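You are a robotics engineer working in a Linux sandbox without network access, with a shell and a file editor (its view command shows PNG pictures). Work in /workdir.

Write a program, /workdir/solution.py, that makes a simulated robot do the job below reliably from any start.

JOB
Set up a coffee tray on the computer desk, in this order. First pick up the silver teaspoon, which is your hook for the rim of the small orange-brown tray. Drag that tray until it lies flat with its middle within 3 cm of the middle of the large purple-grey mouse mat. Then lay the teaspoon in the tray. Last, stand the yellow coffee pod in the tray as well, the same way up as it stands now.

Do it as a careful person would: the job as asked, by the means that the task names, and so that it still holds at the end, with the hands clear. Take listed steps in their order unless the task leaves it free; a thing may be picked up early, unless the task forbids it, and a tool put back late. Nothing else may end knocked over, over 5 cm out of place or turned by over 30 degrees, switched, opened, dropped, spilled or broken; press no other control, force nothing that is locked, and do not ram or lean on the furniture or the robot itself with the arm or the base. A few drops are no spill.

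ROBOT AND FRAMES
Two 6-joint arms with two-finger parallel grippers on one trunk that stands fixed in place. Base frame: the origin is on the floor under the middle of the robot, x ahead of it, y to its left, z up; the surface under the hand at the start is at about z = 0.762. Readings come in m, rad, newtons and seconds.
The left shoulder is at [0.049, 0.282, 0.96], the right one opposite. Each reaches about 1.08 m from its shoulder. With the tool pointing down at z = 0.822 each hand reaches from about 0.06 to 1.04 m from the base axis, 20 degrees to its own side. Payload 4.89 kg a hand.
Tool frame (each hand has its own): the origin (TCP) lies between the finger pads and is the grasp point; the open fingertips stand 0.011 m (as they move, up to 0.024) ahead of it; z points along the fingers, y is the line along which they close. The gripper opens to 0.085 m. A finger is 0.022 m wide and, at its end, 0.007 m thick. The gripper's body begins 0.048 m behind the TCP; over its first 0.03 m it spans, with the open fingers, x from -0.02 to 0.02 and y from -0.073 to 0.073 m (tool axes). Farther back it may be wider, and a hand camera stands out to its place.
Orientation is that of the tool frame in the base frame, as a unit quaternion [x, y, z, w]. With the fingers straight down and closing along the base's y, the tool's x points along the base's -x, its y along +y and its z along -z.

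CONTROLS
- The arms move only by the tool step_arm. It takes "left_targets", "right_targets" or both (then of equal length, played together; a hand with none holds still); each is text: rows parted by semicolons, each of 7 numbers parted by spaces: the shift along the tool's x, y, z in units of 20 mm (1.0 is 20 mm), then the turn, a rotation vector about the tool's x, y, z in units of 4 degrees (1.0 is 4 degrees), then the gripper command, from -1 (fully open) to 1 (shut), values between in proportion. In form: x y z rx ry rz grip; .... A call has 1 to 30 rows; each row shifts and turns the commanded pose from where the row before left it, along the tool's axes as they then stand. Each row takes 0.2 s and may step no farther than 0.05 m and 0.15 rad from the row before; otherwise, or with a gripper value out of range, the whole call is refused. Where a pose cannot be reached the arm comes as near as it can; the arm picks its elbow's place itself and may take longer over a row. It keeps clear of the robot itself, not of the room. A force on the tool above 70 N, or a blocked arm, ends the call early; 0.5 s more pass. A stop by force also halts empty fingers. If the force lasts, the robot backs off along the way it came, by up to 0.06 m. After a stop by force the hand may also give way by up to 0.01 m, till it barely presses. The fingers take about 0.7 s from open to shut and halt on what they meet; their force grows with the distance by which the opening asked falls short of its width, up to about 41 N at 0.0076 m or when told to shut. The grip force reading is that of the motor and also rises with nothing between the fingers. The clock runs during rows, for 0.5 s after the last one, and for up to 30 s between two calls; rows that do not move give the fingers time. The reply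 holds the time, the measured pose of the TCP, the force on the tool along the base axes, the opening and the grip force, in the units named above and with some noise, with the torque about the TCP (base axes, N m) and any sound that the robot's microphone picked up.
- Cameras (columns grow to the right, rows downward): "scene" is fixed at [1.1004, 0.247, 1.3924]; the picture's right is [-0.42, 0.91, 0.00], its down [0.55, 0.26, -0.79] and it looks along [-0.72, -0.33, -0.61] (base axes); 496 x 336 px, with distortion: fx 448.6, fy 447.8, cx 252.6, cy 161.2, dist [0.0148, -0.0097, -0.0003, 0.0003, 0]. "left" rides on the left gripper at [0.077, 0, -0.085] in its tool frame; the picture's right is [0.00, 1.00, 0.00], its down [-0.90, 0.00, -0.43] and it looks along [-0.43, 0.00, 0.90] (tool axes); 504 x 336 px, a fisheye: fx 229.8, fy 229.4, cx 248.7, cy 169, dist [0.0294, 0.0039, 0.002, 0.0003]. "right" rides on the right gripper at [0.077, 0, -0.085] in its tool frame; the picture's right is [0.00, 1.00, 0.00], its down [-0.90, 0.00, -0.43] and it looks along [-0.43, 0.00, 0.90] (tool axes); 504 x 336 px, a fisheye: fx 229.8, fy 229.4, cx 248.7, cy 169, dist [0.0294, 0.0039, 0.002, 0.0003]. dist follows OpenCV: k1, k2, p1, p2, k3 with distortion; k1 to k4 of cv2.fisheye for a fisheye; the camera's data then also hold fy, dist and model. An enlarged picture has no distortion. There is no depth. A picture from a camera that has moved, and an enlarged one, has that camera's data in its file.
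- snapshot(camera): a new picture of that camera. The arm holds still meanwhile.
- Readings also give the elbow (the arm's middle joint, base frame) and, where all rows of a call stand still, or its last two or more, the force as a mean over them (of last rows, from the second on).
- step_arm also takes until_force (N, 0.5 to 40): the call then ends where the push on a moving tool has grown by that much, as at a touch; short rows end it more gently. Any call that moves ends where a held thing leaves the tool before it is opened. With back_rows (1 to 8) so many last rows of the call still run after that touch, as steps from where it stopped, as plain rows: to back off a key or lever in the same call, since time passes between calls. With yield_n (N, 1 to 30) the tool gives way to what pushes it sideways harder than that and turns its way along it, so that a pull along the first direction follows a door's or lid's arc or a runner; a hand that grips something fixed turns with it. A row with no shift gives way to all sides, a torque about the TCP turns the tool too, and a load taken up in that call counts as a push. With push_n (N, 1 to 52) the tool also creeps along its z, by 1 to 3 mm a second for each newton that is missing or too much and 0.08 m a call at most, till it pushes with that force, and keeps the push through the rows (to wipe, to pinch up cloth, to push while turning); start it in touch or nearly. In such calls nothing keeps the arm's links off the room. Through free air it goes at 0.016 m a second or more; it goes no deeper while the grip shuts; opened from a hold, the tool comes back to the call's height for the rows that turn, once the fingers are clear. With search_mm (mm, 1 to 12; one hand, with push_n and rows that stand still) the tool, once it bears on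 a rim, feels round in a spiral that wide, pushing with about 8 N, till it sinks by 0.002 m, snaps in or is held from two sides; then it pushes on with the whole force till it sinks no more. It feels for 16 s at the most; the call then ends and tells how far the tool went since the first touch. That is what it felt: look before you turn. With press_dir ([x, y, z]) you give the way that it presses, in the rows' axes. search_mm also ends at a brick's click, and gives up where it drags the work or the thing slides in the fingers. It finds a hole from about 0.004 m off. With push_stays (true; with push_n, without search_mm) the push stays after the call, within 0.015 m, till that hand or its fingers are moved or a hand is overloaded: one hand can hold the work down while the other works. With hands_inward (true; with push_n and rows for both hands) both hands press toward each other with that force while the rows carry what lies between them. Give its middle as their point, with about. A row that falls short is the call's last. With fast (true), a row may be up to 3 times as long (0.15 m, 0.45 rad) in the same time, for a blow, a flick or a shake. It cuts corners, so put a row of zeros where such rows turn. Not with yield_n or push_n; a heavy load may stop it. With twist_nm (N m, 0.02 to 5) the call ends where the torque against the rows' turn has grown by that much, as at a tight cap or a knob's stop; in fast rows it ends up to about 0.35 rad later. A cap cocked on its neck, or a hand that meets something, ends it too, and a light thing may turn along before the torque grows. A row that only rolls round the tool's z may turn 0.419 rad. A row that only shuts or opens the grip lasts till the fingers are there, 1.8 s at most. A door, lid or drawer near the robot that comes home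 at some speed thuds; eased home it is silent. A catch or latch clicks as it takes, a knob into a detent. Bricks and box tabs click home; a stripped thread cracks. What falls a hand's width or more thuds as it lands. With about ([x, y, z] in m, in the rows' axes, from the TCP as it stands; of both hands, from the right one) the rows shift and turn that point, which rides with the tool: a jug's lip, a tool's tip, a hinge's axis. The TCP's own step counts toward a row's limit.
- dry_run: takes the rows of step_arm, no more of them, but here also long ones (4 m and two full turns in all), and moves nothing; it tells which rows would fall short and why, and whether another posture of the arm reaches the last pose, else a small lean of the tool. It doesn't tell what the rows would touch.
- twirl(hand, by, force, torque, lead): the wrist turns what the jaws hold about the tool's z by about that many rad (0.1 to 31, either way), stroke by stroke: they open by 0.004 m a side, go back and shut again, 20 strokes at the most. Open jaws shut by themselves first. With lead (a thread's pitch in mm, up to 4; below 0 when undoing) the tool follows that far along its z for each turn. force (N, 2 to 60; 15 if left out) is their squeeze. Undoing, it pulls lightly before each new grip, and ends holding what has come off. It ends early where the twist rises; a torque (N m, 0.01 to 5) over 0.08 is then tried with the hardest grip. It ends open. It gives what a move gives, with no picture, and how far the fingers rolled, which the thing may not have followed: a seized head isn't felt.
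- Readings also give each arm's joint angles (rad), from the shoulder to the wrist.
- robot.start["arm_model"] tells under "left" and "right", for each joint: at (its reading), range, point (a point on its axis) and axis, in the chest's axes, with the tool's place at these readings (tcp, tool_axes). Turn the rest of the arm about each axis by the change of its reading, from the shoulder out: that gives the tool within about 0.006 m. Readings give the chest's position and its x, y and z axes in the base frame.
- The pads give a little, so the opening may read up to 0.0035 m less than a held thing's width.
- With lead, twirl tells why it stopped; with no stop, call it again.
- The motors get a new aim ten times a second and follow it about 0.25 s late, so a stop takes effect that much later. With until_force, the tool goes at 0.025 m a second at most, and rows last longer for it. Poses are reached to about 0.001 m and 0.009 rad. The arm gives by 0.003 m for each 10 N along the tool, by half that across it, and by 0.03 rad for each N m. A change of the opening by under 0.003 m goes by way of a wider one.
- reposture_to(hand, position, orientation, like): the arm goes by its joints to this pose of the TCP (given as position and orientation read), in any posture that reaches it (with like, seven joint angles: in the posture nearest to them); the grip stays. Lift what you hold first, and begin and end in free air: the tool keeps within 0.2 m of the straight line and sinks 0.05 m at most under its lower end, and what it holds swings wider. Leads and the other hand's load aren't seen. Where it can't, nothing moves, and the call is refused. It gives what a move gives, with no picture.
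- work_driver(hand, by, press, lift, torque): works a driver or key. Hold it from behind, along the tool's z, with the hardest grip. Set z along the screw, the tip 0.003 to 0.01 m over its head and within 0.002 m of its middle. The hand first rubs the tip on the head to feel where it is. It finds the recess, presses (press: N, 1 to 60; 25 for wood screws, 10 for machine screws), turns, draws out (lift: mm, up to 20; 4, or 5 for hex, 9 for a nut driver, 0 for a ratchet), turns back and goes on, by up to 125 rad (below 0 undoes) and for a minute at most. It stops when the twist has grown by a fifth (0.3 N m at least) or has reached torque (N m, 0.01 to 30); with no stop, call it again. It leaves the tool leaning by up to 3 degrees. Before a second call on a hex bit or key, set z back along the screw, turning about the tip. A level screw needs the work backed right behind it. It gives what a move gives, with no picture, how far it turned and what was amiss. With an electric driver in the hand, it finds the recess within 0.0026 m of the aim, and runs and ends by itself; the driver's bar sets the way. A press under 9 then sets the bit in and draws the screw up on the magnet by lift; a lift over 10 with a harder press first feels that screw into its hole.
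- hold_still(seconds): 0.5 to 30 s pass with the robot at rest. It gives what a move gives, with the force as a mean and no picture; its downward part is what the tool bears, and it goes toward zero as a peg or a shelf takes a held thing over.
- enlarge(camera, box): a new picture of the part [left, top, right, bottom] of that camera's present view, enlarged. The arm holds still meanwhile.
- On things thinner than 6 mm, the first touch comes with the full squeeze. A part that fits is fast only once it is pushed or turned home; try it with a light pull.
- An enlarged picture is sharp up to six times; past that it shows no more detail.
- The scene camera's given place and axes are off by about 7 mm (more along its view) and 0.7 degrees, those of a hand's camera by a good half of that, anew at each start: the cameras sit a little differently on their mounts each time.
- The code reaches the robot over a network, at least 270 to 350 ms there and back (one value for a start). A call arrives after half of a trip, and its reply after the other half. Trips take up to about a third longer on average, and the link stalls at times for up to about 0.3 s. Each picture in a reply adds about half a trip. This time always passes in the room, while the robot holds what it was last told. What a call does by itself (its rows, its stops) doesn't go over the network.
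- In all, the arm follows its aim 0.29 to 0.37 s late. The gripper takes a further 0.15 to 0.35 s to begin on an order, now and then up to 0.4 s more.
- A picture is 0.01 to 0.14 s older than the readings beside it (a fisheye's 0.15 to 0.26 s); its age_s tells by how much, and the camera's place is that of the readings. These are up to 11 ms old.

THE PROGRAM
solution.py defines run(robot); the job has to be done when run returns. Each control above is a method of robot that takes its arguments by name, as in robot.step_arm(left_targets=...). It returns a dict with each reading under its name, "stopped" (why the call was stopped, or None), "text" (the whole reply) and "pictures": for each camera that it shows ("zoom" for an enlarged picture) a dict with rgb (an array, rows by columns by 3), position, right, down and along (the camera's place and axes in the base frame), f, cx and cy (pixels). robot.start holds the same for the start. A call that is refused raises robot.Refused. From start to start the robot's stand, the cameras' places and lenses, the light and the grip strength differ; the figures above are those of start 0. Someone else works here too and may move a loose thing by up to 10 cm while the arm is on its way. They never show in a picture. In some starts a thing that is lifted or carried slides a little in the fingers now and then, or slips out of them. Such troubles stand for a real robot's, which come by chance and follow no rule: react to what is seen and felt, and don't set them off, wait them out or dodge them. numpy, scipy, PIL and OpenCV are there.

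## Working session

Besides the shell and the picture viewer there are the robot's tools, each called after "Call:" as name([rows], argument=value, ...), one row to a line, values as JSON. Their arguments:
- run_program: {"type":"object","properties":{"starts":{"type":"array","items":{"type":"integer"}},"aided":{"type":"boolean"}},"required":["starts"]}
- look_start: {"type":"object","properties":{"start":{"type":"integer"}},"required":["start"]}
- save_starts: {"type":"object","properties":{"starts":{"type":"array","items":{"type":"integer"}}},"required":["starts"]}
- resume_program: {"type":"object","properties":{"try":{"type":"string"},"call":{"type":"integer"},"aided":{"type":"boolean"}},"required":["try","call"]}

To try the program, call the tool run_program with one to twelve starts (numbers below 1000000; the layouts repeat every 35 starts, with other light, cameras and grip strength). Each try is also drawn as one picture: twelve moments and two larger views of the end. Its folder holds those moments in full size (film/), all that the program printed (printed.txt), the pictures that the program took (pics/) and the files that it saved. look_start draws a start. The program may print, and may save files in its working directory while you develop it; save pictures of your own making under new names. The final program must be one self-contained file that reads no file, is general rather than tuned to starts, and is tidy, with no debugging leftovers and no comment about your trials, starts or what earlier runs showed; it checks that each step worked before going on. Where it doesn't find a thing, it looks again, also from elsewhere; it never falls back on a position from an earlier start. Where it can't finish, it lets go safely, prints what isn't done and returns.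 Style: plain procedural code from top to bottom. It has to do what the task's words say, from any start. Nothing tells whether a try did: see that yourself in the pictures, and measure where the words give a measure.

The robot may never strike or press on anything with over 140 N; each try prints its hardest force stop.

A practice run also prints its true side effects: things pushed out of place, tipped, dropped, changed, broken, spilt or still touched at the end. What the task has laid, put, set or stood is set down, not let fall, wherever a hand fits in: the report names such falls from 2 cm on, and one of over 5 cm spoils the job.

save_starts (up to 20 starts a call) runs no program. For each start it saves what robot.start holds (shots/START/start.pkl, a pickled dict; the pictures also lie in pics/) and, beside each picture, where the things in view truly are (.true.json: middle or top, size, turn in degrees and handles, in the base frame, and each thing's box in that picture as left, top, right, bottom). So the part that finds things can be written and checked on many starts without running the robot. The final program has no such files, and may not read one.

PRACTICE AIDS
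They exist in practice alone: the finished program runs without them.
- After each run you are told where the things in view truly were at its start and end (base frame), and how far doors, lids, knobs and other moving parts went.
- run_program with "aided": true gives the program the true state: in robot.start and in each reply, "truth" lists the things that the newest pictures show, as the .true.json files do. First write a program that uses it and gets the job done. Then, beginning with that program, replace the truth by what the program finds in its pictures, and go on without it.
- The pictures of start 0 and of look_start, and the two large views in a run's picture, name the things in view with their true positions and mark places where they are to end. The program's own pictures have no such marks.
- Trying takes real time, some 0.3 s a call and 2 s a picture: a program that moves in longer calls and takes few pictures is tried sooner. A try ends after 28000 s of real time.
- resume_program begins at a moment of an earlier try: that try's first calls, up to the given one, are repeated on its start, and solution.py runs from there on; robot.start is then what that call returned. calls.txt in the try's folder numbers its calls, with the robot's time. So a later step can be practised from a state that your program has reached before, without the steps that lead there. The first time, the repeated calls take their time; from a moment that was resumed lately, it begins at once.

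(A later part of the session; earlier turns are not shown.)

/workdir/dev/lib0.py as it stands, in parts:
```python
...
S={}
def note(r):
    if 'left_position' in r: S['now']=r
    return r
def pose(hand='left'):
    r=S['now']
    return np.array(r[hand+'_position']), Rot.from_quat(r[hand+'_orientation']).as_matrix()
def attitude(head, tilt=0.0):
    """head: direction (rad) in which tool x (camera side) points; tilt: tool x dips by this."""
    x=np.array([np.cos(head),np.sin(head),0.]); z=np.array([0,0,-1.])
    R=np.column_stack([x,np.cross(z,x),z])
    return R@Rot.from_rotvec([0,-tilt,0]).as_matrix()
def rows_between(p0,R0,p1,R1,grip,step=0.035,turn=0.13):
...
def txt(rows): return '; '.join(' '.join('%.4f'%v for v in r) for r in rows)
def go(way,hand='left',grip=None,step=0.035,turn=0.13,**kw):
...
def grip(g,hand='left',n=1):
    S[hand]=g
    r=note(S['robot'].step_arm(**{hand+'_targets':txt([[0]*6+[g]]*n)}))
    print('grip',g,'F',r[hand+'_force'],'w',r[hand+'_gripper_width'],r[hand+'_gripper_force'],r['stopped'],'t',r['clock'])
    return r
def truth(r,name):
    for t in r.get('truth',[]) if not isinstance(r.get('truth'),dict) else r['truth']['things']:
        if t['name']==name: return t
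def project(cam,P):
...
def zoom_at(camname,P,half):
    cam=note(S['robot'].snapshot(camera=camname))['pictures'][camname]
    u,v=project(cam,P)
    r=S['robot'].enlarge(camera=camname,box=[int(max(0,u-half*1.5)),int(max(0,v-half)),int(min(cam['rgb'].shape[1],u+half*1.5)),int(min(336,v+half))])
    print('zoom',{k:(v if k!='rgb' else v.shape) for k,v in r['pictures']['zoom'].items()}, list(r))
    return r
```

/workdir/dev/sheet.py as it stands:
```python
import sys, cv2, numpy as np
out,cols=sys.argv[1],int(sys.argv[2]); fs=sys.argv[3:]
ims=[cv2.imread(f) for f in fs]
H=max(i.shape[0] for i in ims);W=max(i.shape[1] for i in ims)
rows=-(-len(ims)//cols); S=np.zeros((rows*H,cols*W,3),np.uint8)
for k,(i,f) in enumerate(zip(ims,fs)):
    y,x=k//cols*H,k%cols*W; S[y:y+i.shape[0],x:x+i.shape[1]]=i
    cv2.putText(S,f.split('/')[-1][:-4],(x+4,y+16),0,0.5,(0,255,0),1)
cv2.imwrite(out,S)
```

View /workdir/dev/s.png

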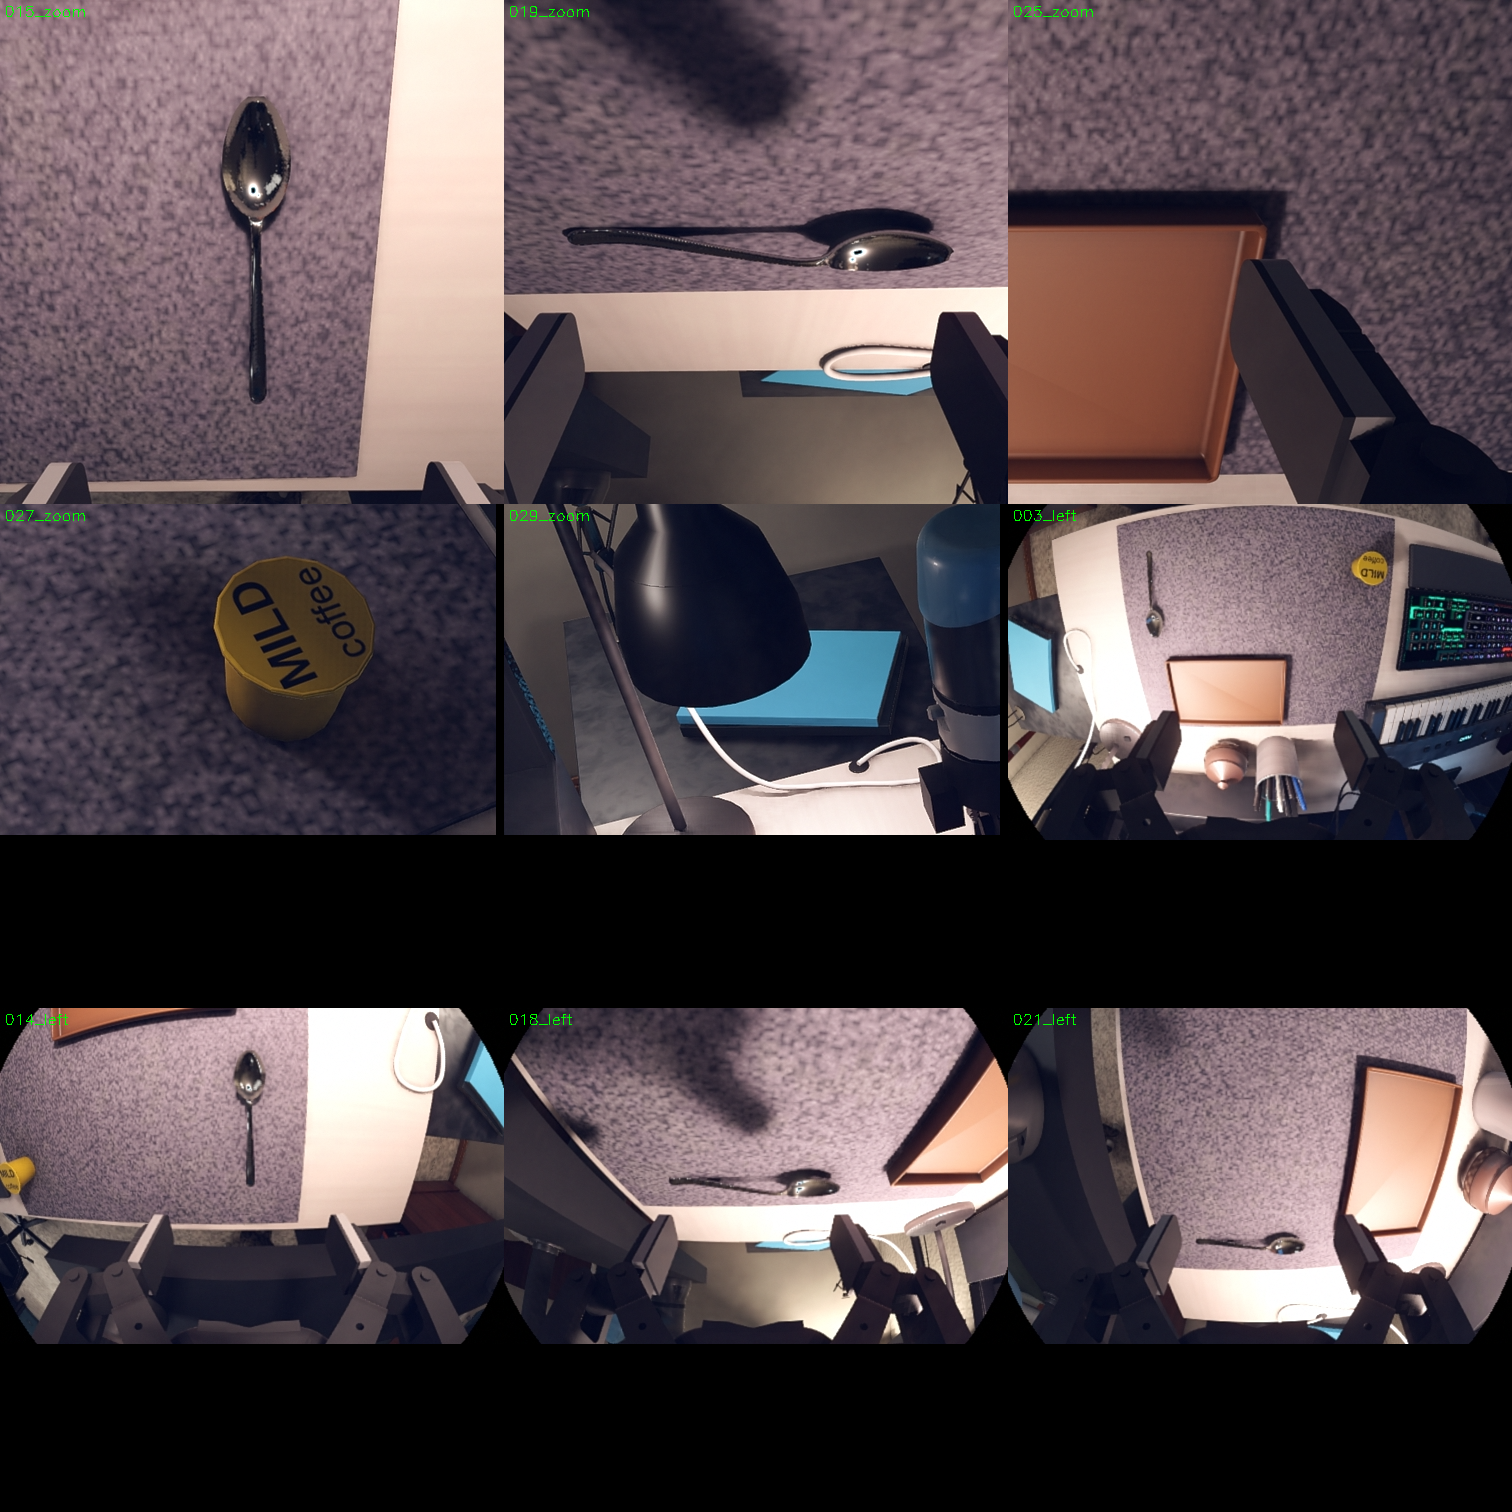

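```bash
cd /workdir && cat > dev/prof.py <<'E'
import json,sys,cv2,numpy as np
exec(open('dev/lib0.py').read())
def load(f):
    c={k:(np.array(v) if isinstance(v,list) else v) for k,v in json.load(open(f+'.json')).items()}
    c['rgb']=cv2.imread(f+'.png')[:,:,::-1].copy(); return c
def warp(c,P):
    uv=project(c,P).astype(np.float32)
    return cv2.remap(c['rgb'],uv[...,0],uv[...,1],cv2.INTER_CUBIC)
if __name__=='__main__':
    a=load('runs/004_start1/pics/019_zoom'); b=load('runs/004_start1/pics/015_zoom')
    s=0.000125
    x=np.arange(0.27,0.43,s); z=np.arange(0.795,0.75,-s); y=np.arange(0.235,0.185,-s)
    X,Z=np.meshgrid(x,z); A=warp(a,np.dstack([X,X*0+0.21,Z]))
    X,Y=np.meshgrid(x,y); B=warp(b,np.dstack([X,Y,X*0+0.773]))
    for im in (A,B):
        im[:]=(255*(im/255.)**0.6).astype(np.uint8)
        im[::80,::4]=(0,255,0); im[::4,::80]=(0,255,0)
    cv2.imwrite('dev/s.png',np.vstack([A,B])[:,:,::-1])
E
python3 dev/prof.py
```

```text
(no output)
```

View /workdir/dev/s.png

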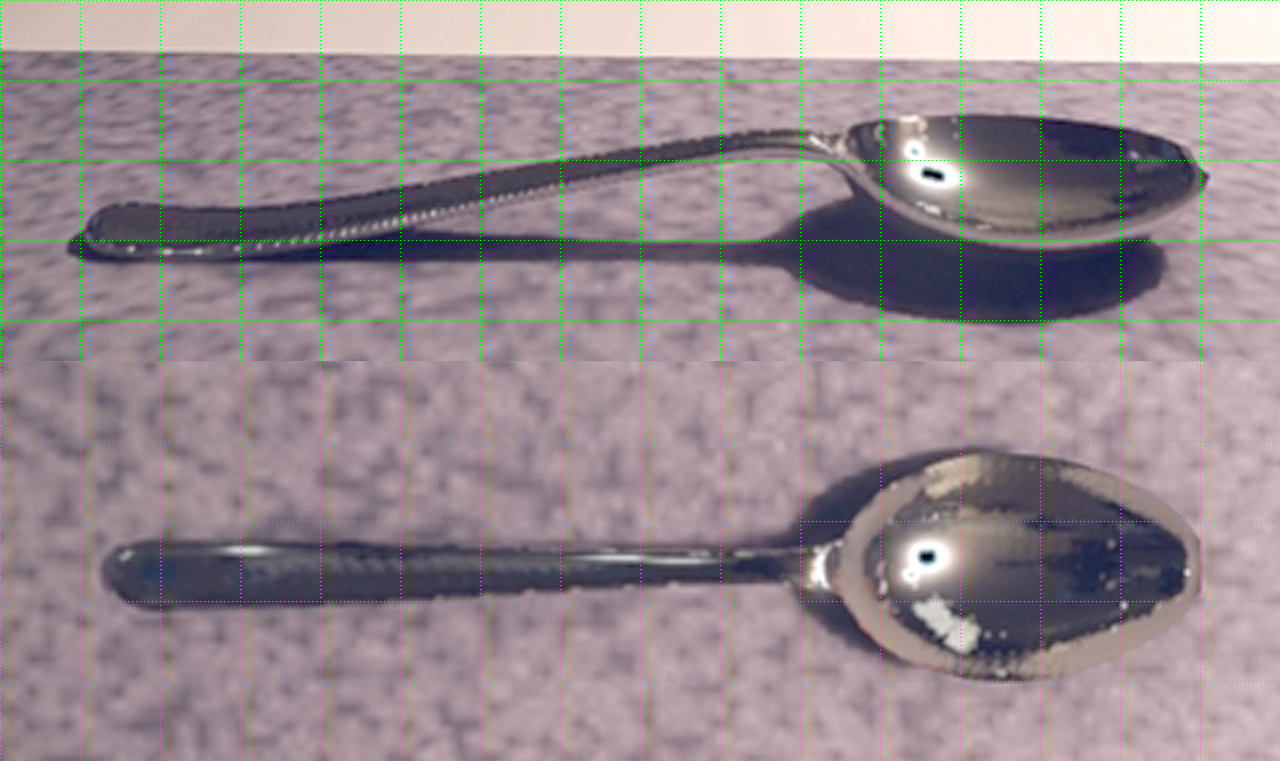

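```bash
cd /workdir && cat dev/lib0.py > solution.py; cat >> solution.py <<'E'
def dry(way):
    rows=[];a,A=pose()
    for b,B in way:
        b=np.array(b); rows+=rows_between(a,A,b,B,-1,0.1,0.5); a,A=b,B
    return S['robot'].dry_run(left_targets=txt(rows))
TIP=np.array([0.092,0,0.016])
def run(robot):
    S['robot']=robot; note(robot.start)
    pi=np.pi
    p,R=pose('right')
    r=go([(p+[-0.08,-0.15,0.03],R)],'right')
    go([([0.45,0.35,0.92],attitude(pi))])
    print(dry([([0.45,0.35,0.9],attitude(pi))]))
    for tip in [(0.355,0.32),(0.355,0.374),(0.355,0.469),(0.415,0.469),(0.415,0.279),(0.475,0.374)]:
        for tilt in (28,38,48):
            s=''
            for h in range(60,301,15):
                R=attitude(np.radians(h),np.radians(tilt)); p=np.array([*tip,0.77])-R@TIP
                t=dry([(p+[0,0,0.03],R),(p,R)])['text']
                s+=' %d'%h if 'every row' in t else ' ---'
            print(tip,tilt,s)
    for w in (0.085,0.05,0.03,0.02,0.0):
        g=1-2*w/0.085
        go([([0.37,0.33,0.805],attitude(pi/2))],grip=g)
        grip(g)
        r=go([([0.37,0.33,0.77],attitude(pi/2))],until_force=3,step=0.01)
        print('TOUCH',w,r['left_position'],r['left_force'])
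        r=note(robot.hold_still(seconds=0.5)); print(r['left_position'],r['left_force'])
    print(r['text'])
    g=1-2*0.03/0.085
    go([([0.35,0.28,0.85],attitude(pi/2)),([0.328,0.21,0.83],attitude(0))],grip=g)
    robot.snapshot(camera='left')
    go([([0.328,0.21,0.797],attitude(0))])
    r=go([([0.328,0.21,0.78],attitude(0))],until_force=3,step=0.01)
    p,R=pose()
    go([(p+[0,0,0.003],attitude(0))])
    robot.snapshot(camera='left')
    grip(1)
    robot.snapshot(camera='left')
    go([(p+[0,0,0.04],attitude(0))])
    r=robot.snapshot(camera='left'); print(truth(r,'teaspoon'))
    r=robot.enlarge(camera='left',box=[130,20,370,260]); 
    go([([0.40,0.30,0.86],attitude(pi/2)),([0.42,0.30,0.87],attitude(pi*0.75,0.65))])
    r=robot.snapshot(camera='left'); print(truth(r,'teaspoon'))
    zoom_at('scene',pose()[0],60)
E
```

```text
(no output)
```

Call:
run_program(starts=[1], aided=true)

```text
start 1: the program ran to its end; ended at 172 s after 344 calls; force stops 1, the hardest at 70 N; side effects: teaspoon is still touched; picture: runs/005_start1/film.png
truly, at the start (base frame, m): teaspoon middle [0.35, 0.21, 0.772], turned 0.0 degrees; pod tray middle [0.525, 0.32, 0.772], turned -90.0 degrees; mouse mat middle [0.415, 0.374, 0.763], turned -89.0 degrees; coffee pod middle [0.31, 0.535, 0.784], turned -90.0 degrees; desk lamp cord middle [0.539, 0.029, 0.842]; plus key middle [0.409, 0.642, 0.787], slid to -0.0 (shut 0.0, open 0.004); subtract key middle [0.428, 0.643, 0.787], slid to -0.0 (shut 0.0, open 0.004); number pad enter key middle [0.371, 0.639, 0.787], slid to -0.0 (shut 0.0, open 0.004); number pad nine key middle [0.408, 0.661, 0.787], slid to -0.0 (shut 0.0, open 0.004); number pad six key middle [0.389, 0.659, 0.787],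 slid to -0.0 (shut 0.0, open 0.004); multiply key middle [0.427, 0.662, 0.787], slid to -0.0 (shut 0.0, open 0.004); number pad three key middle [0.37, 0.658, 0.787], slid to -0.0 (shut 0.0, open 0.004); decimal point key middle [0.351, 0.657, 0.787], slid to -0.0 (shut 0.0, open 0.004); number pad eight key middle [0.406, 0.68, 0.787], slid to -0.0 (shut 0.0, open 0.004); number pad five key middle [0.387, 0.678, 0.787], slid to -0.0 (shut 0.0, open 0.004); divide key middle [0.425, 0.681, 0.787], slid to -0.0 (shut 0.0, open 0.004)
truly, at the end (base frame, m): teaspoon middle [0.417, 0.304, 0.842], turned 135.0 degrees; pod tray middle [0.525, 0.32, 0.772], turned -90.0 degrees; mouse mat middle [0.415, 0.374, 0.763], turned -89.0 degrees; coffee pod middle [0.31, 0.535, 0.784], turned -90.0 degrees; ballpoint pen middle [0.644, 0.397, 0.838], turned -90.0 degrees; trinket pot lid middle [0.675, 0.31, 0.84], turned -90.0 degrees; ballpoint pen middle [0.644, 0.427, 0.838], turned -90.0 degrees; ballpoint pen middle [0.67, 0.382, 0.838], turned -90.0 degrees; trinket pot middle [0.675, 0.31, 0.791], turned -90.0 degrees; ballpoint pen middle [0.67, 0.412, 0.838], turned -90.0 degrees; pen cup middle [0.67, 0.412, 0.812], turned -90.0 degrees; ballpoint pen middle [0.67, 0.442, 0.838], turned -90.0 degrees; ballpoint pen middle [0.696, 0.397, 0.838], turned -90.0 degrees; desk lamp cord middle [0.539, 0.029, 0.842]; ballpoint pen middle [0.696, 0.427, 0.838], turned -90.0 degrees; desk lamp button middle [0.64, 0.09, 0.779], slid to -0.0 (shut 0.0, open 0.003)
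truly, parts that move: plus key slides from 0 (shut) to 4 (open) mm: -0 at the start, -0 to -0 on the way, -0 at the end; subtract key slides from 0 (shut) to 4 (open) mm: -0 at the start, -0 to -0 on the way, -0 at the end; number pad enter key slides from 0 (shut) to 4 (open) mm: -0 at the start, -0 to -0 on the way, -0 at the end; number pad nine key slides from 0 (shut) to 4 (open) mm: -0 at the start, -0 to -0 on the way, -0 at the end; number pad six key slides from 0 (shut) to 4 (open) mm: -0 at the start, -0 to -0 on the way, -0 at the end; multiply key slides from 0 (shut) to 4 (open) mm: -0 at the start, -0 to -0 on the way, -0 at the end; number pad three key slides from 0 (shut) to 4 (open) mm: -0 at the start, -0 to -0 on the way, -0 at the end; decimal point key slides from 0 (shut) to 4 (open) mm: -0 at the start, -0 to -0 on the way, -0 at the end
rce: 11.4
left_joint angles: [-0.14, 0.056, 0.0, 2.639, 2.697, 1.573, -1.71]
left_elbow: [0.0859, 0.4159, 1.3841]
right_position: [0.306, -0.0991, 1.12]
right_orientation: [0.0, 1.0, 0.0, 0.0]
right_force: [-0.5, -0.2, -0.6]
right_mean force: [0.21, 0.04, -0.11]
right_torque: [-0.02, 0.02, 0.0]
right_gripper_width: 0.0853
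right_gripper_force: 0.0
right_joint angles: [0.579, -0.262, 0.0, 1.855, 1.592, 1.571, 0.579]
right_elbow: [-0.0363, -0.4761, 1.3688]
chest position: [0.0, -0.0, 0.9601]
chest axes: [[1.0, 0.0, 0.0], [0.0, 1.0, 0.0], [0.0, 0.0, 1.0]]
stops so far: 1, the hardest at 70 N
go left [0.328 0.21  0.83 ] err mm [ 0.8 -0.3 -0.5] deg 0.26 F [0.0, 0.4, -0.8] w 0.0301 0.0 q [0.262, -0.052, 0.0, 2.546, 2.496, 1.573, -2.876] stop None [] t 154.9
go left [0.328 0.21  0.797] err mm [-2.6  1.  -1.4] deg 0.28 F [0.7, -0.8, 0.0] w 0.0301 0.0 q [0.26, 0.063, 0.0, 2.592, 2.653, 1.571, -2.885] stop None [] t 156.7
go left [0.328 0.21  0.78 ] err mm [-1.2 -0.7  8.4] deg 0.23 F [0.4, -0.5, 1.4] w 0.0301 0.0 q [0.264, 0.096, 0.0, 2.592, 2.688, 1.571, -2.882] stop stopped in row 2 (left hand): the force on the tool changed by as much as was asked; the commanded pose now lies on the row's line, as far along as the tool got [] t 158.4
go left [0.3268 0.2093 0.7914] err mm [-0.7  0.2  0.9] deg 0.62 F [0.0, -0.2, 0.3] w 0.0301 0.1 q [0.264, 0.079, 0.0, 2.597, 2.684, 1.571, -2.875] stop None [] t 159.6
grip 1 F [-0.7, -0.4, -0.5] w 0.0078 20.9 None t 162.0
go left [0.3268 0.2093 0.8284] err mm [ 0.6  0.6 -0.5] deg 0.23 F [0.5, 0.8, -0.5] w 0.0078 20.5 q [0.262, -0.049, 0.0, 2.552, 2.501, 1.571, -2.883] stop None [] t 164.0
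{'name': 'teaspoon', 'centre': [0.351, 0.21, 0.808], 'size': [0.14, 0.029, 0.014], 'yaw': 0.0, 'tilt': 1, 'foot_top_z': [0.8, 0.816], 'handles': [[0.332, 0.21, 0.808]]}
go left [0.42 0.3  0.87] err mm [ 2.  -0.1  2.2] deg 0.04 F [-0.2, 0.3, 0.0] w 0.0078 20.2 q [-0.48, -0.188, 0.0, 2.782, 2.819, 0.956, -1.194] stop None [] t 170.3
{'name': 'teaspoon', 'centre': [0.417, 0.304, 0.842], 'size': [0.14, 0.029, 0.014], 'yaw': 135.0, 'tilt': 38, 'foot_top_z': [0.793, 0.891], 'handles': [[0.428, 0.293, 0.854]]}
zoom {'position': array([0.5725, 0.8719, 1.4676]), 'right': array([-0.9294,  0.369 ,  0.    ]), 'down': array([ 0.2631,  0.6627, -0.7011]), 'along': array([-0.2587, -0.6517, -0.713 ]), 'f': 1277.8, 'cx': 356.7, 'cy': 168.5, 'age_s': 0.112, 'rgb': (331, 496, 3)} ['stopped', 'text', '2.75 times; it has an f, cx and cy of its own', 'truth', 'pictures']
```

```bash
cd /workdir && sed -n '1,/^clock/p' runs/005_start1/printed.txt | cut -c1-420;  python3 dev/sheet.py dev/s.png 3 $(ls runs/005_start1/pics/*.png | tail -n +4)
```

```text
go right [ 0.3043 -0.0995  1.1199] err mm [1.5 0.1 0.3] deg 0.26 F [-0.1, 0.1, 0.2] w 0.0853 0.1 q [0.578, -0.265, 0.0, 1.857, 1.595, 1.569, 0.578] stop None [] t 1.9
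go left [0.45 0.35 0.92] err mm [-0.1  1.3  1. ] deg 0.16 F [0.3, -0.3, -0.2] w 0.0852 0.0 q [-0.169, -0.124, 0.0, 2.286, 2.161, 1.573, -0.169] stop None [] t 4.1
{'stopped': None, 'text': 'every row is in reach', 'every row is in reach': '', 'truth': [{'name': 'teaspoon', 'centre': [0.35, 0.21, 0.772], 'size': [0.14, 0.029, 0.014], 'yaw': 0.0, 'tilt': 0, 'foot_top_z': [0.765, 0.779], 'handles': [[0.331, 0.21, 0.772]]}, {'name': 'pod tray', 'centre': [0.525, 0.32, 0.772], 'size': [0.2, 0.13, 0.015], 'yaw': -90.0, 'tilt': 0, 'foot_top_z': [0.765, 0.78]}, {'name': 'mouse mat', '
(0.355, 0.32) 28  60 75 90 105 120 135 --- --- 180 195 210 225 240 255 270 285 300
(0.355, 0.32) 38  60 75 90 105 --- --- --- --- --- --- --- 225 240 255 270 285 300
(0.355, 0.32) 48  60 75 90 105 --- --- --- --- --- --- --- 225 240 255 270 285 300
(0.355, 0.374) 28  60 75 90 105 120 135 --- --- --- --- --- 225 240 255 270 285 300
(0.355, 0.374) 38  60 75 90 105 --- --- --- --- --- --- --- --- 240 255 270 285 300
(0.355, 0.374) 48  60 75 90 105 --- --- --- --- --- --- --- --- 240 255 270 285 300
(0.355, 0.469) 28  60 75 90 105 120 135 150 --- --- --- --- --- 240 255 270 285 300
(0.355, 0.469) 38  60 75 90 105 120 --- --- --- --- --- --- --- --- --- 270 285 300
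(0.355, 0.469) 48  60 75 90 105 120 --- --- --- --- --- --- --- --- --- 270 285 300
(0.415, 0.469) 28  60 75 90 105 120 135 150 165 180 195 210 225 240 255 270 285 300
(0.415, 0.469) 38  60 75 90 105 120 135 150 165 180 195 210 225 240 255 270 285 300
(0.415, 0.469) 48  60 75 90 105 120 135 --- --- --- --- --- 225 240 255 270 285 300
(0.415, 0.279) 28  60 75 90 105 120 135 150 165 180 195 210 225 240 255 270 285 300
(0.415, 0.279) 38  60 75 90 105 120 135 150 165 180 195 210 225 240 255 270 285 300
(0.415, 0.279) 48  60 75 90 105 120 --- --- --- 180 195 210 225 240 255 270 285 300
(0.475, 0.374) 28  60 75 90 105 120 135 150 165 180 195 210 225 240 255 270 285 300
(0.475, 0.374) 38  60 75 90 105 120 135 150 165 180 195 210 225 240 255 270 285 300
(0.475, 0.374) 48  60 75 90 105 120 135 150 165 180 195 210 225 240 255 270 285 300
go left [0.37  0.33  0.805] err mm [ 0.1 -1.6  0.3] deg 0.20 F [-0.2, 0.2, 0.2] w 0.0852 0.0 q [-0.14, -0.01, 0.0, 2.618, 2.604, 1.571, -1.712] stop None [] t 119.5
grip -1.0 F [-0.1, -0.6, -0.7] w 0.0852 0.0 None t 120.8
go left [0.37 0.33 0.77] err mm [ 0.8 -0.6  5.8] deg 0.26 F [0.0, 0.1, 2.0] w 0.0852 0.0 q [-0.147, 0.117, 0.0, 2.648, 2.765, 1.567, -1.717] stop stopped in row 4 (left hand): the force on the tool changed by as much as was asked; the commanded pose now lies on the row's line, as far along as the tool got [] t 123.2
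TOUCH 0.085 [0.3708, 0.3294, 0.7758] [0.0, 0.1, 2.0]
[0.3706, 0.3293, 0.7759] [0.5, 0.6, 0.5]
go left [0.37  0.33  0.805] err mm [-1.8  0.2 -0.5] deg 0.41 F [0.0, 0.5, -0.7] w 0.0504 0.0 q [-0.141, -0.012, 0.0, 2.625, 2.611, 1.578, -1.712] stop None [] t 126.5
grip -0.17647058823529416 F [1.2, -0.3, -0.2] w 0.0504 0.1 None t 127.8
go left [0.37 0.33 0.77] err mm [ 1.4  0.4 15.9] deg 0.23 F [0.8, -0.9, 1.7] w 0.0504 0.0 q [-0.145, 0.073, 0.0, 2.637, 2.712, 1.573, -1.716] stop stopped in row 4 (left hand): the force on the tool changed by as much as was asked; the commanded pose now lies on the row's line, as far along as the tool got [] t 129.8
TOUCH 0.05 [0.3714, 0.3304, 0.7859] [0.8, -0.9, 1.7]
[0.3706, 0.3305, 0.7859] [0.7, -0.2, -0.6]
go left [0.37  0.33  0.805] err mm [ 0.2 -0.6  0.9] deg 0.32 F [-0.7, 0.0, 0.0] w 0.0306 0.1 q [-0.147, -0.016, 0.0, 2.62, 2.602, 1.566, -1.717] stop None [] t 133.1
grip 0.2941176470588236 F [0.3, 0.1, -0.3] w 0.0306 0.1 None t 134.3
go left [0.37 0.33 0.77] err mm [ 1.6  0.5 18.6] deg 0.26 F [0.2, 0.1, 0.3] w 0.0306 0.2 q [-0.15, 0.061, 0.0, 2.634, 2.693, 1.567, -1.721] stop stopped in row 3 (left hand): the force on the tool changed by as much as was asked; the commanded pose now lies on the row's line, as far along as the tool got [] t 136.4
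TOUCH 0.03 [0.3716, 0.3305, 0.7886] [0.2, 0.1, 0.3]
[0.3717, 0.3305, 0.7886] [0.4, 0.0, 1.2]
go left [0.37  0.33  0.805] err mm [-0.3 -1.   0. ] deg 0.26 F [0.9, 0.9, -0.3] w 0.0202 0.1 q [-0.14, -0.01, 0.0, 2.623, 2.615, 1.574, -1.71] stop None [] t 139.6
grip 0.5294117647058824 F [0.0, 0.4, 0.5] w 0.0202 0.0 None t 140.8
go left [0.37 0.33 0.77] err mm [-0.4  0.1 19.1] deg 0.16 F [-0.2, -1.4, 0.6] w 0.0202 0.3 q [-0.145, 0.054, 0.0, 2.639, 2.695, 1.573, -1.716] stop stopped in row 3 (left hand): the force on the tool changed by as much as was asked; the commanded pose now lies on the row's line, as far along as the tool got [] t 142.8
TOUCH 0.02 [0.3696, 0.3301, 0.7891] [-0.2, -1.4, 0.6]
[0.3696, 0.33, 0.7892] [-0.1, 0.3, 1.0]
go left [0.37  0.33  0.805] err mm [-0.5  0.  -0.6] deg 0.36 F [0.1, 0.7, 0.1] w 0.0002 15.5 q [-0.15, -0.01, 0.0, 2.623, 2.611, 1.566, -1.721] stop None [] t 146.1
grip 1.0 F [0.1, -0.1, 0.1] w 0.0002 15.4 None t 147.3
go left [0.37 0.33 0.77] err mm [-1.2 -0.8 19. ] deg 0.16 F [3.8, 0.4, 1.5] w 0.0002 11.4 q [-0.143, 0.054, 0.0, 2.639, 2.693, 1.571, -1.714] stop stopped in row 3 (left hand): the force on the tool passed its limit at 70 N (the readings are from after the stop); the commanded pose is now the measured one [] t 149.3
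TOUCH 0.0 [0.3688, 0.3292, 0.789] [3.8, 0.4, 1.5]
[0.3692, 0.3288, 0.7889] [-0.1, 1.1, 1.1]
clock: 150.7
```

View /workdir/dev/s.png

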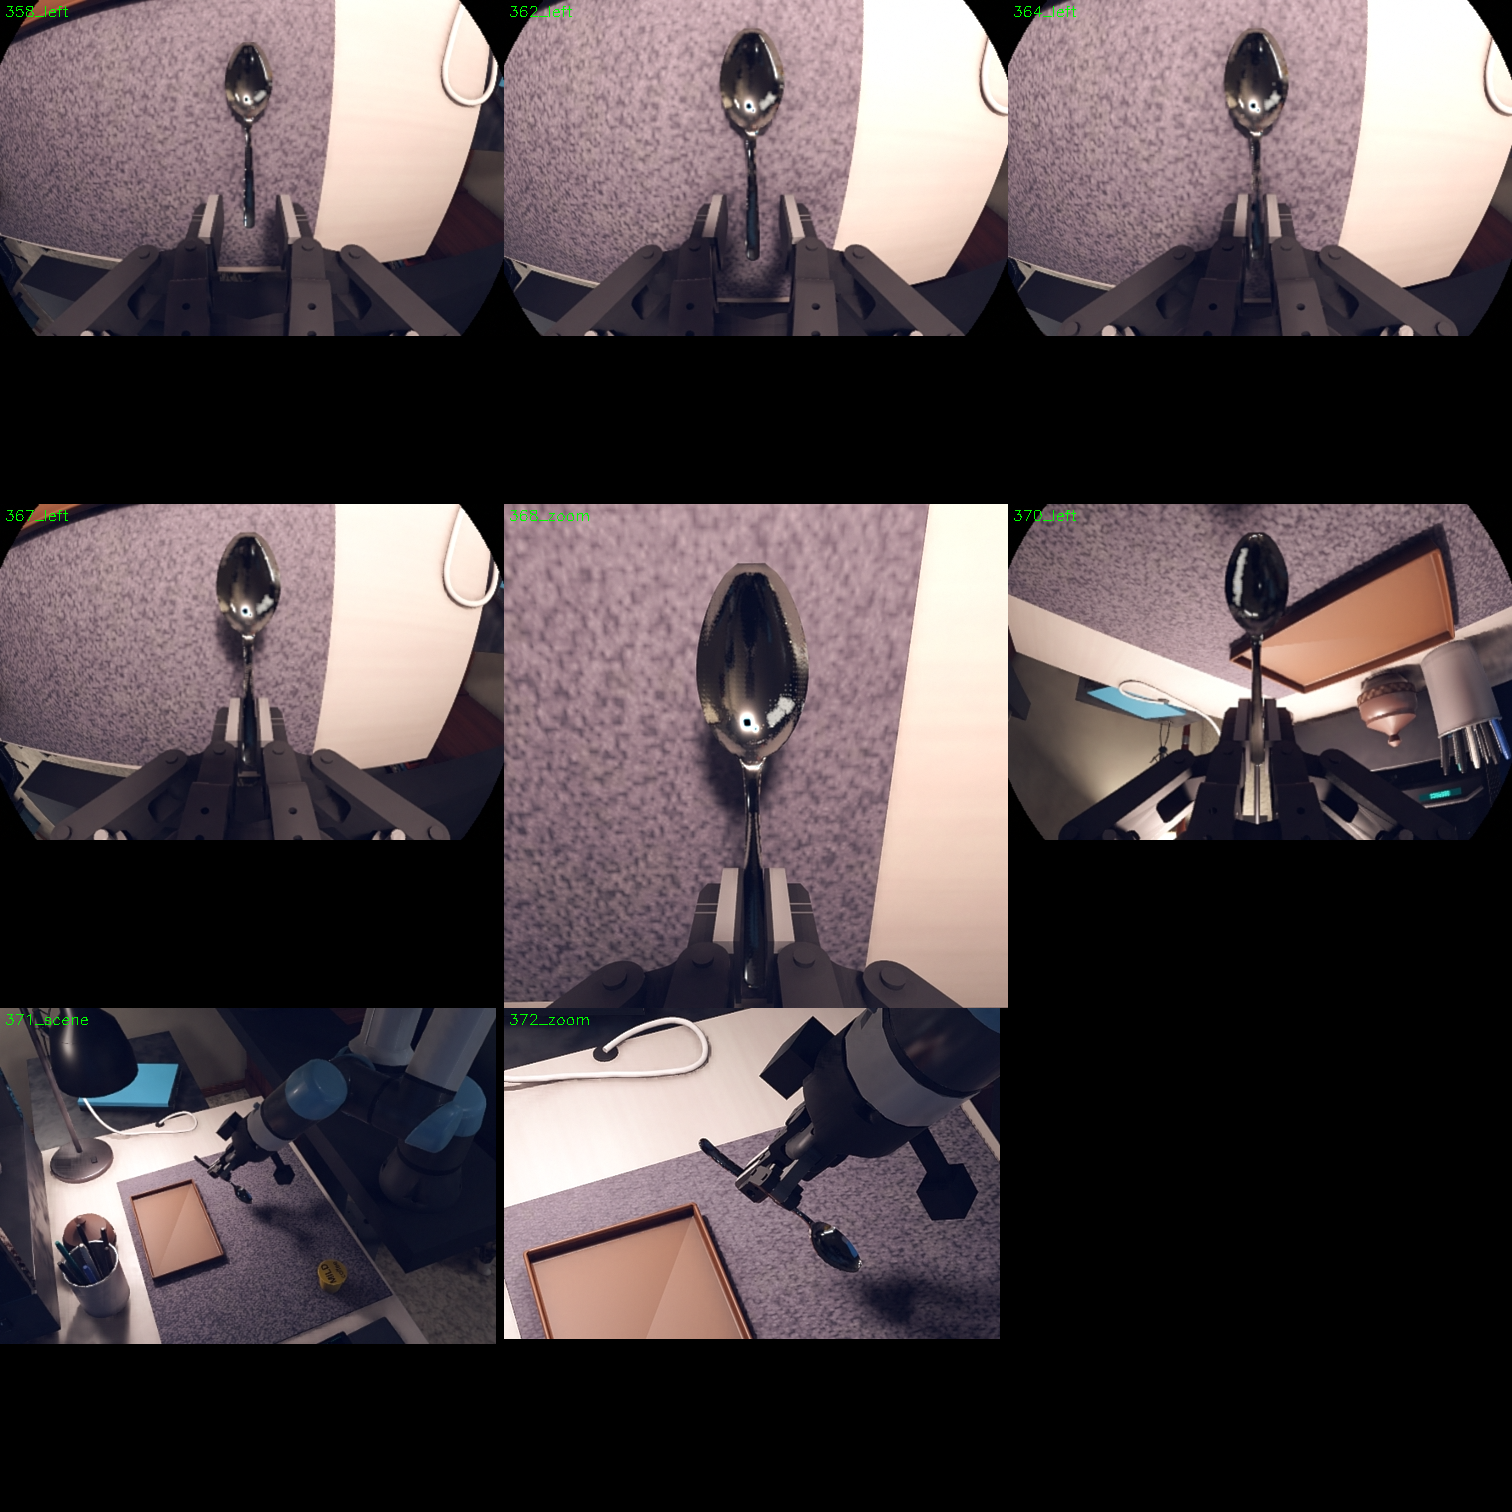

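```bash
cd /workdir && cat > dev/aided.py <<'E'
import numpy as np, cv2, pickle
from scipy.spatial.transform import Rotation as Rot
S={'n':0,'grip':-1}
PI=np.pi
MAT=0.765
def note(r):
    S['now']=r
    return r
def wrap(a): return (a+PI)%(2*PI)-PI
def unit(a): return np.array([np.cos(a),np.sin(a),0.])
def pose(hand='left'):
    r=S['now']
    return np.array(r[hand+'_position']), Rot.from_quat(r[hand+'_orientation']).as_matrix()
def attitude(head, tilt=0.0):
    x=unit(head); z=np.array([0,0,-1.])
    return np.column_stack([x,np.cross(z,x),z])@Rot.from_rotvec([0,-tilt,0]).as_matrix()
def stance():
    p,R=pose(); q=S['now']['left_joint angles']
    h=np.arctan2(R[0,1],-R[1,1]); guess=PI+q[6]-q[0]
    return p, guess+wrap(h-guess), np.arctan2(-R[2,0],-R[2,2])
def wrist_heading(p,h):
    d=np.asarray(p[:2])-[0.06,0.42]
    mid=PI+np.arctan2(d[1],d[0])+np.arcsin(min(1,0.133/np.linalg.norm(d)))
    return mid+np.clip(wrap(h-mid),-3.02,3.02)
def rows_for(way,step,turn):
    p,h,t=stance(); R=pose()[1]; rows=[]
    for p1,h1,t1 in way:
        p1=np.array(p1,float); h1=wrist_heading(p1,h1)
        n=max(1,int(np.ceil(max(np.linalg.norm(p1-p)/step,np.hypot(h1-h,t1-t)/turn))))
        for i in range(1,n+1):
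            R1=attitude(h+(h1-h)*i/n,t+(t1-t)*i/n)
            rows.append([*(R.T@(p1-p)/n/0.02),*(np.degrees(Rot.from_matrix(R.T@R1).as_rotvec())/4),S['grip']])
            R=R1
        p,h,t=p1,h1,t1
    return rows
def txt(rows): return '; '.join(' '.join('%.4f'%v for v in r) for r in rows)
def go(*way,step=0.03,turn=0.13,**kw):
    rows=rows_for(way,step,turn)
    for i in range(0,len(rows),30):
        r=note(S['robot'].step_arm(left_targets=txt(rows[i:i+30]),**kw))
        if r['stopped']: break
    p,h,t=stance()
    extra=[l for l in r['text'].split('\n') if not l.startswith(('left_','right','chest','clock','left joints'))]
    print('go',np.round(p,4),'h %.0f t %.0f'%(np.degrees(h),np.degrees(t)),'err',np.round((p-way[-1][0])*1000,1),'F',r['left_force'],'w',r['left_gripper_width'],r['left_gripper_force'],'t',r['clock'],str(extra)[:200] if extra else '')
    return r
def reachable(*way):
    return 'every row' in S['robot'].dry_run(left_targets=txt(rows_for(way,0.1,0.5)))['text']
def grip(w):
    S['grip']=float(np.clip(1-2*w/0.085,-1,1))
    r=note(S['robot'].step_arm(left_targets=txt([[0]*6+[S['grip']]])))
    print('grip',w,'F',r['left_force'],'w',r['left_gripper_width'],r['left_gripper_force'],r['stopped'],'t',r['clock'])
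    return r['left_gripper_width']
def look(tag,cam='left'):
    r=S['robot'].snapshot(camera=cam)
    T={t['name']:t for t in r['truth'] if t['name'] in ('teaspoon','pod tray','mouse mat','coffee pod')}
    old=S.setdefault('T',{})
    for k,t in T.items():
        if k not in old or np.linalg.norm(np.subtract(t['centre'],old[k]['centre']))>0.002 or abs(t['yaw']-old[k]['yaw'])>1 or t['tilt']!=old[k]['tilt']:
            print('   TRUE',tag,k,t['centre'],t['yaw'],t['tilt'],t['foot_top_z'])
    old.update(T)
    now={k:v for k,v in S['now'].items() if k not in('pictures','truth','text','arm_model')}
    pickle.dump({'cam':r['pictures'][cam],'truth':dict(old),'seen':list(T),'now':now,'tag':tag,'name':cam},open('d%02d_%s.pkl'%(S['n'],tag),'wb')); S['n']+=1
    return old
def xyyaw(t): return np.array([*t['centre'][:2],0.]),np.radians(t['yaw'])
def up(z): return np.array([0,0,z])
def park():
    p,R=pose('right'); base=np.array([0.06,-0.42,0])
    d=p-base; r=np.hypot(*d[:2]); a=np.arctan2(d[1],d[0])
    rows=[]
    for q in [base+0.33*unit(a)+up(p[2]),base+0.30*unit(-0.3)+up(1.12)]:
        n=int(np.ceil(np.linalg.norm(q-p)/0.04))
        rows+=[[*(R.T@(q-p)/n/0.02),0,0,0,-1]]*n; p=q
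    r=note(S['robot'].step_arm(right_targets=txt(rows)))
    print('park',r['right_position'],p,r['stopped'])
def overview(tag):
    c,a=xyyaw(S['T']['mouse mat'])
    h=a-PI/2
    p,h0,t0=stance()
    go(([p[0],p[1],max(p[2],0.88)],h0,t0),(c+up(1.03)+unit(h)*-0.02,h,0))
    return look(tag)
def in_hand():
    T=look('hand'); t=T['teaspoon']; p,R=pose()
    c=np.array(t['centre']); a=np.radians(t['yaw']); ti=np.radians(t['tilt'])*(1 if t['handles'][0][2]>=c[2] else -1)
    d=unit(a)*np.cos(ti)-up(np.sin(ti))
    tip=R.T@(c+0.07*d-p); dl=R.T@d
    print('   in hand: centre',np.round(R.T@(c-p)*1000,1),'tip',np.round(tip*1000,1),'pitch %.1f yaw %.1f'%(np.degrees(np.arctan2(dl[2],dl[0])),np.degrees(np.arctan2(dl[1],dl[0]))),'w',S['now']['left_gripper_width'])
    return tip,np.arctan2(dl[2],dl[0]),R.T@(c-p)
def held(): return 0.003<S['now']['left_gripper_width']<0.02
def take_spoon():
    for k in range(4):
        c,a=xyyaw(S['T']['teaspoon']); g=c-0.022*unit(a)
        S['grip']=1-2*0.034/0.085
        go((g+up(0.86),a,0))
        c2,a2=xyyaw(look('overspoon')['teaspoon'])
        if np.linalg.norm(c2-c)>0.005 or abs(wrap(a2-a))>0.1: continue
        floor=S['T']['teaspoon']['foot_top_z'][0]
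        go((g+up(floor+0.033),a,0))
        c2,a2=xyyaw(look('atspoon')['teaspoon'])
        if np.linalg.norm(c2-c)>0.005 or abs(wrap(a2-a))>0.1:
            go((g+up(0.86),a,0)); continue
        go((g+up(floor+0.018),a,0),step=0.0015,until_force=3)
        p,h,t=stance()
        go((p+up(0.002),h,0))
        grip(0)
        go((p+up(0.035),h,0))
        in_hand()
        if held(): return True
        look('lost','scene')
def drag():
    for k in range(6):
        T=S['T']; c,a=xyyaw(T['pod tray']); m=xyyaw(T['mouse mat'])[0]
        e=m-c
        if np.linalg.norm(e)<0.01: return True
        i=max(range(4),key=lambda i:e@unit(a+i*PI/2)); n=a+i*PI/2; half=0.1 if i%2==0 else 0.065; dist=e@unit(n)
        tip,pitch,_=in_hand()
        if not held(): return False
        plan=None
        for off in (0,15,-15,30,-30,45,-45,60,-60):
            for tilt in (36,28):
                h=n+np.radians(off); t=np.radians(tilt)-pitch; R=attitude(h,t)
                o=np.radians(off); A,B=0.020,0.0135
                sup=np.array([A*A*np.cos(o),-B*B*np.sin(o)])/np.hypot(A*np.cos(o),B*np.sin(o))
                lead=(sup[0]-A)*unit(h)+sup[1]*unit(h+PI/2)
                p0=c+unit(n)*(half-0.025)-lead+up(MAT+0.006)-R@tip
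                p1=c+unit(n)*(half-0.004+dist)-lead+up(MAT+0.006)-R@tip
                if reachable((p0+up(0.03),h,t),(p0,h,t),(p1,h,t),(p1+up(0.03),h,t)): plan=1; break
            if plan: break
        print('pull',i,'dist %.3f'%dist,'off',off,'tilt',tilt)
        p,h0,t0=stance()
        go((p0+up(0.03),h,t))
        tip2,_,_=in_hand()
        if not held(): return False
        c2,a2=xyyaw(S['T']['pod tray'])
        if np.linalg.norm(c2-c)>0.005 or np.linalg.norm(tip2-tip)>0.005: continue
        go((p0,h,t),step=0.006)
        look('hooked')
        go((p1,h,t),step=0.006)
        in_hand(); look('pulled','scene')
        go((p1-unit(n)*0.008,h,t),(p1-unit(n)*0.008+up(0.03),h,t),step=0.01)
        in_hand()
        if not held(): return False
def lay():
    c,a=xyyaw(S['T']['pod tray'])
    _,h0,_=stance()
    h=min((a,a+PI),key=lambda x:abs(wrap(x-h0)))
    side=unit(h+PI/2); side*=np.sign(side@(c-[0.06,0.42,0]))
    tip,pitch,cen=in_hand()
    R=attitude(h,-pitch); p=c+0.022*side+up(MAT+0.003+0.007)-R@cen
    go((p+up(0.03),h,-pitch))
    tip,pitch,cen=in_hand()
    if not held(): return False
    R=attitude(h,-pitch); p=c+0.022*side+up(MAT+0.003+0.007)-R@cen
    go((p+up(0.008),h,-pitch))
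    go((p-up(0.004),h,-pitch),step=0.0015,until_force=3)
    in_hand()
    grip(0.022)
    look('released')
    p,h,t=stance()
    go((p+up(0.05),h,t))
    S['spot']=-0.025*side-0.03*unit(h)
    return True
def pod():
    for k in range(4):
        c,_=xyyaw(S['T']['coffee pod']); ct,at=xyyaw(S['T']['pod tray'])
        S['grip']=-1
        for off in (0,30,-30,60,-60,90,-90):
            h=xyyaw(S['T']['mouse mat'])[1]-PI/2+np.radians(off)
            if reachable((c+up(0.88),h,0),(c+up(0.80),h,0),(ct+S['spot']+up(0.82),h,0)): break
        go((c+up(0.88),h,0))
        c2,_=xyyaw(look('overpod')['coffee pod'])
        if np.linalg.norm(c2-c)>0.005: continue
        go((c+up(0.803),h,0),step=0.015)
        c2,_=xyyaw(look('atpod')['coffee pod'])
        if np.linalg.norm(c2-c)>0.005:
            go((c+up(0.88),h,0)); continue
        w=grip(0.040)
        go((c+up(0.835),h,0),step=0.015)
        look('podup')
        ct,at=xyyaw(S['T']['pod tray'])
        g=ct+S['spot']
        go((g+up(0.835),h,0),step=0.02)
        look('podover')
        if S['now']['left_gripper_width']<w-0.003:
            grip(0.085); go((g+up(0.9),h,0)); overview('lostpod'); continue
        go((g+up(0.814),h,0),step=0.01)
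        go((g+up(0.80),h,0),step=0.0015,until_force=3)
        look('poddown')
        grip(0.07)
        go((g+up(0.88),h,0))
        return
def run(robot):
    S['robot']=robot; note(robot.start)
    S['T']={t['name']:t for t in robot.start['truth'] if t['name'] in ('teaspoon','pod tray','mouse mat','coffee pod')}
    park()
    overview('over')
    for k in range(4):
        if take_spoon() and drag() and lay(): break
        overview('relook')
    overview('laid'); look('laid','scene')
    pod()
    overview('end'); look('end','scene')
E
cp dev/aided.py solution.py
```

```text
(no output)
```

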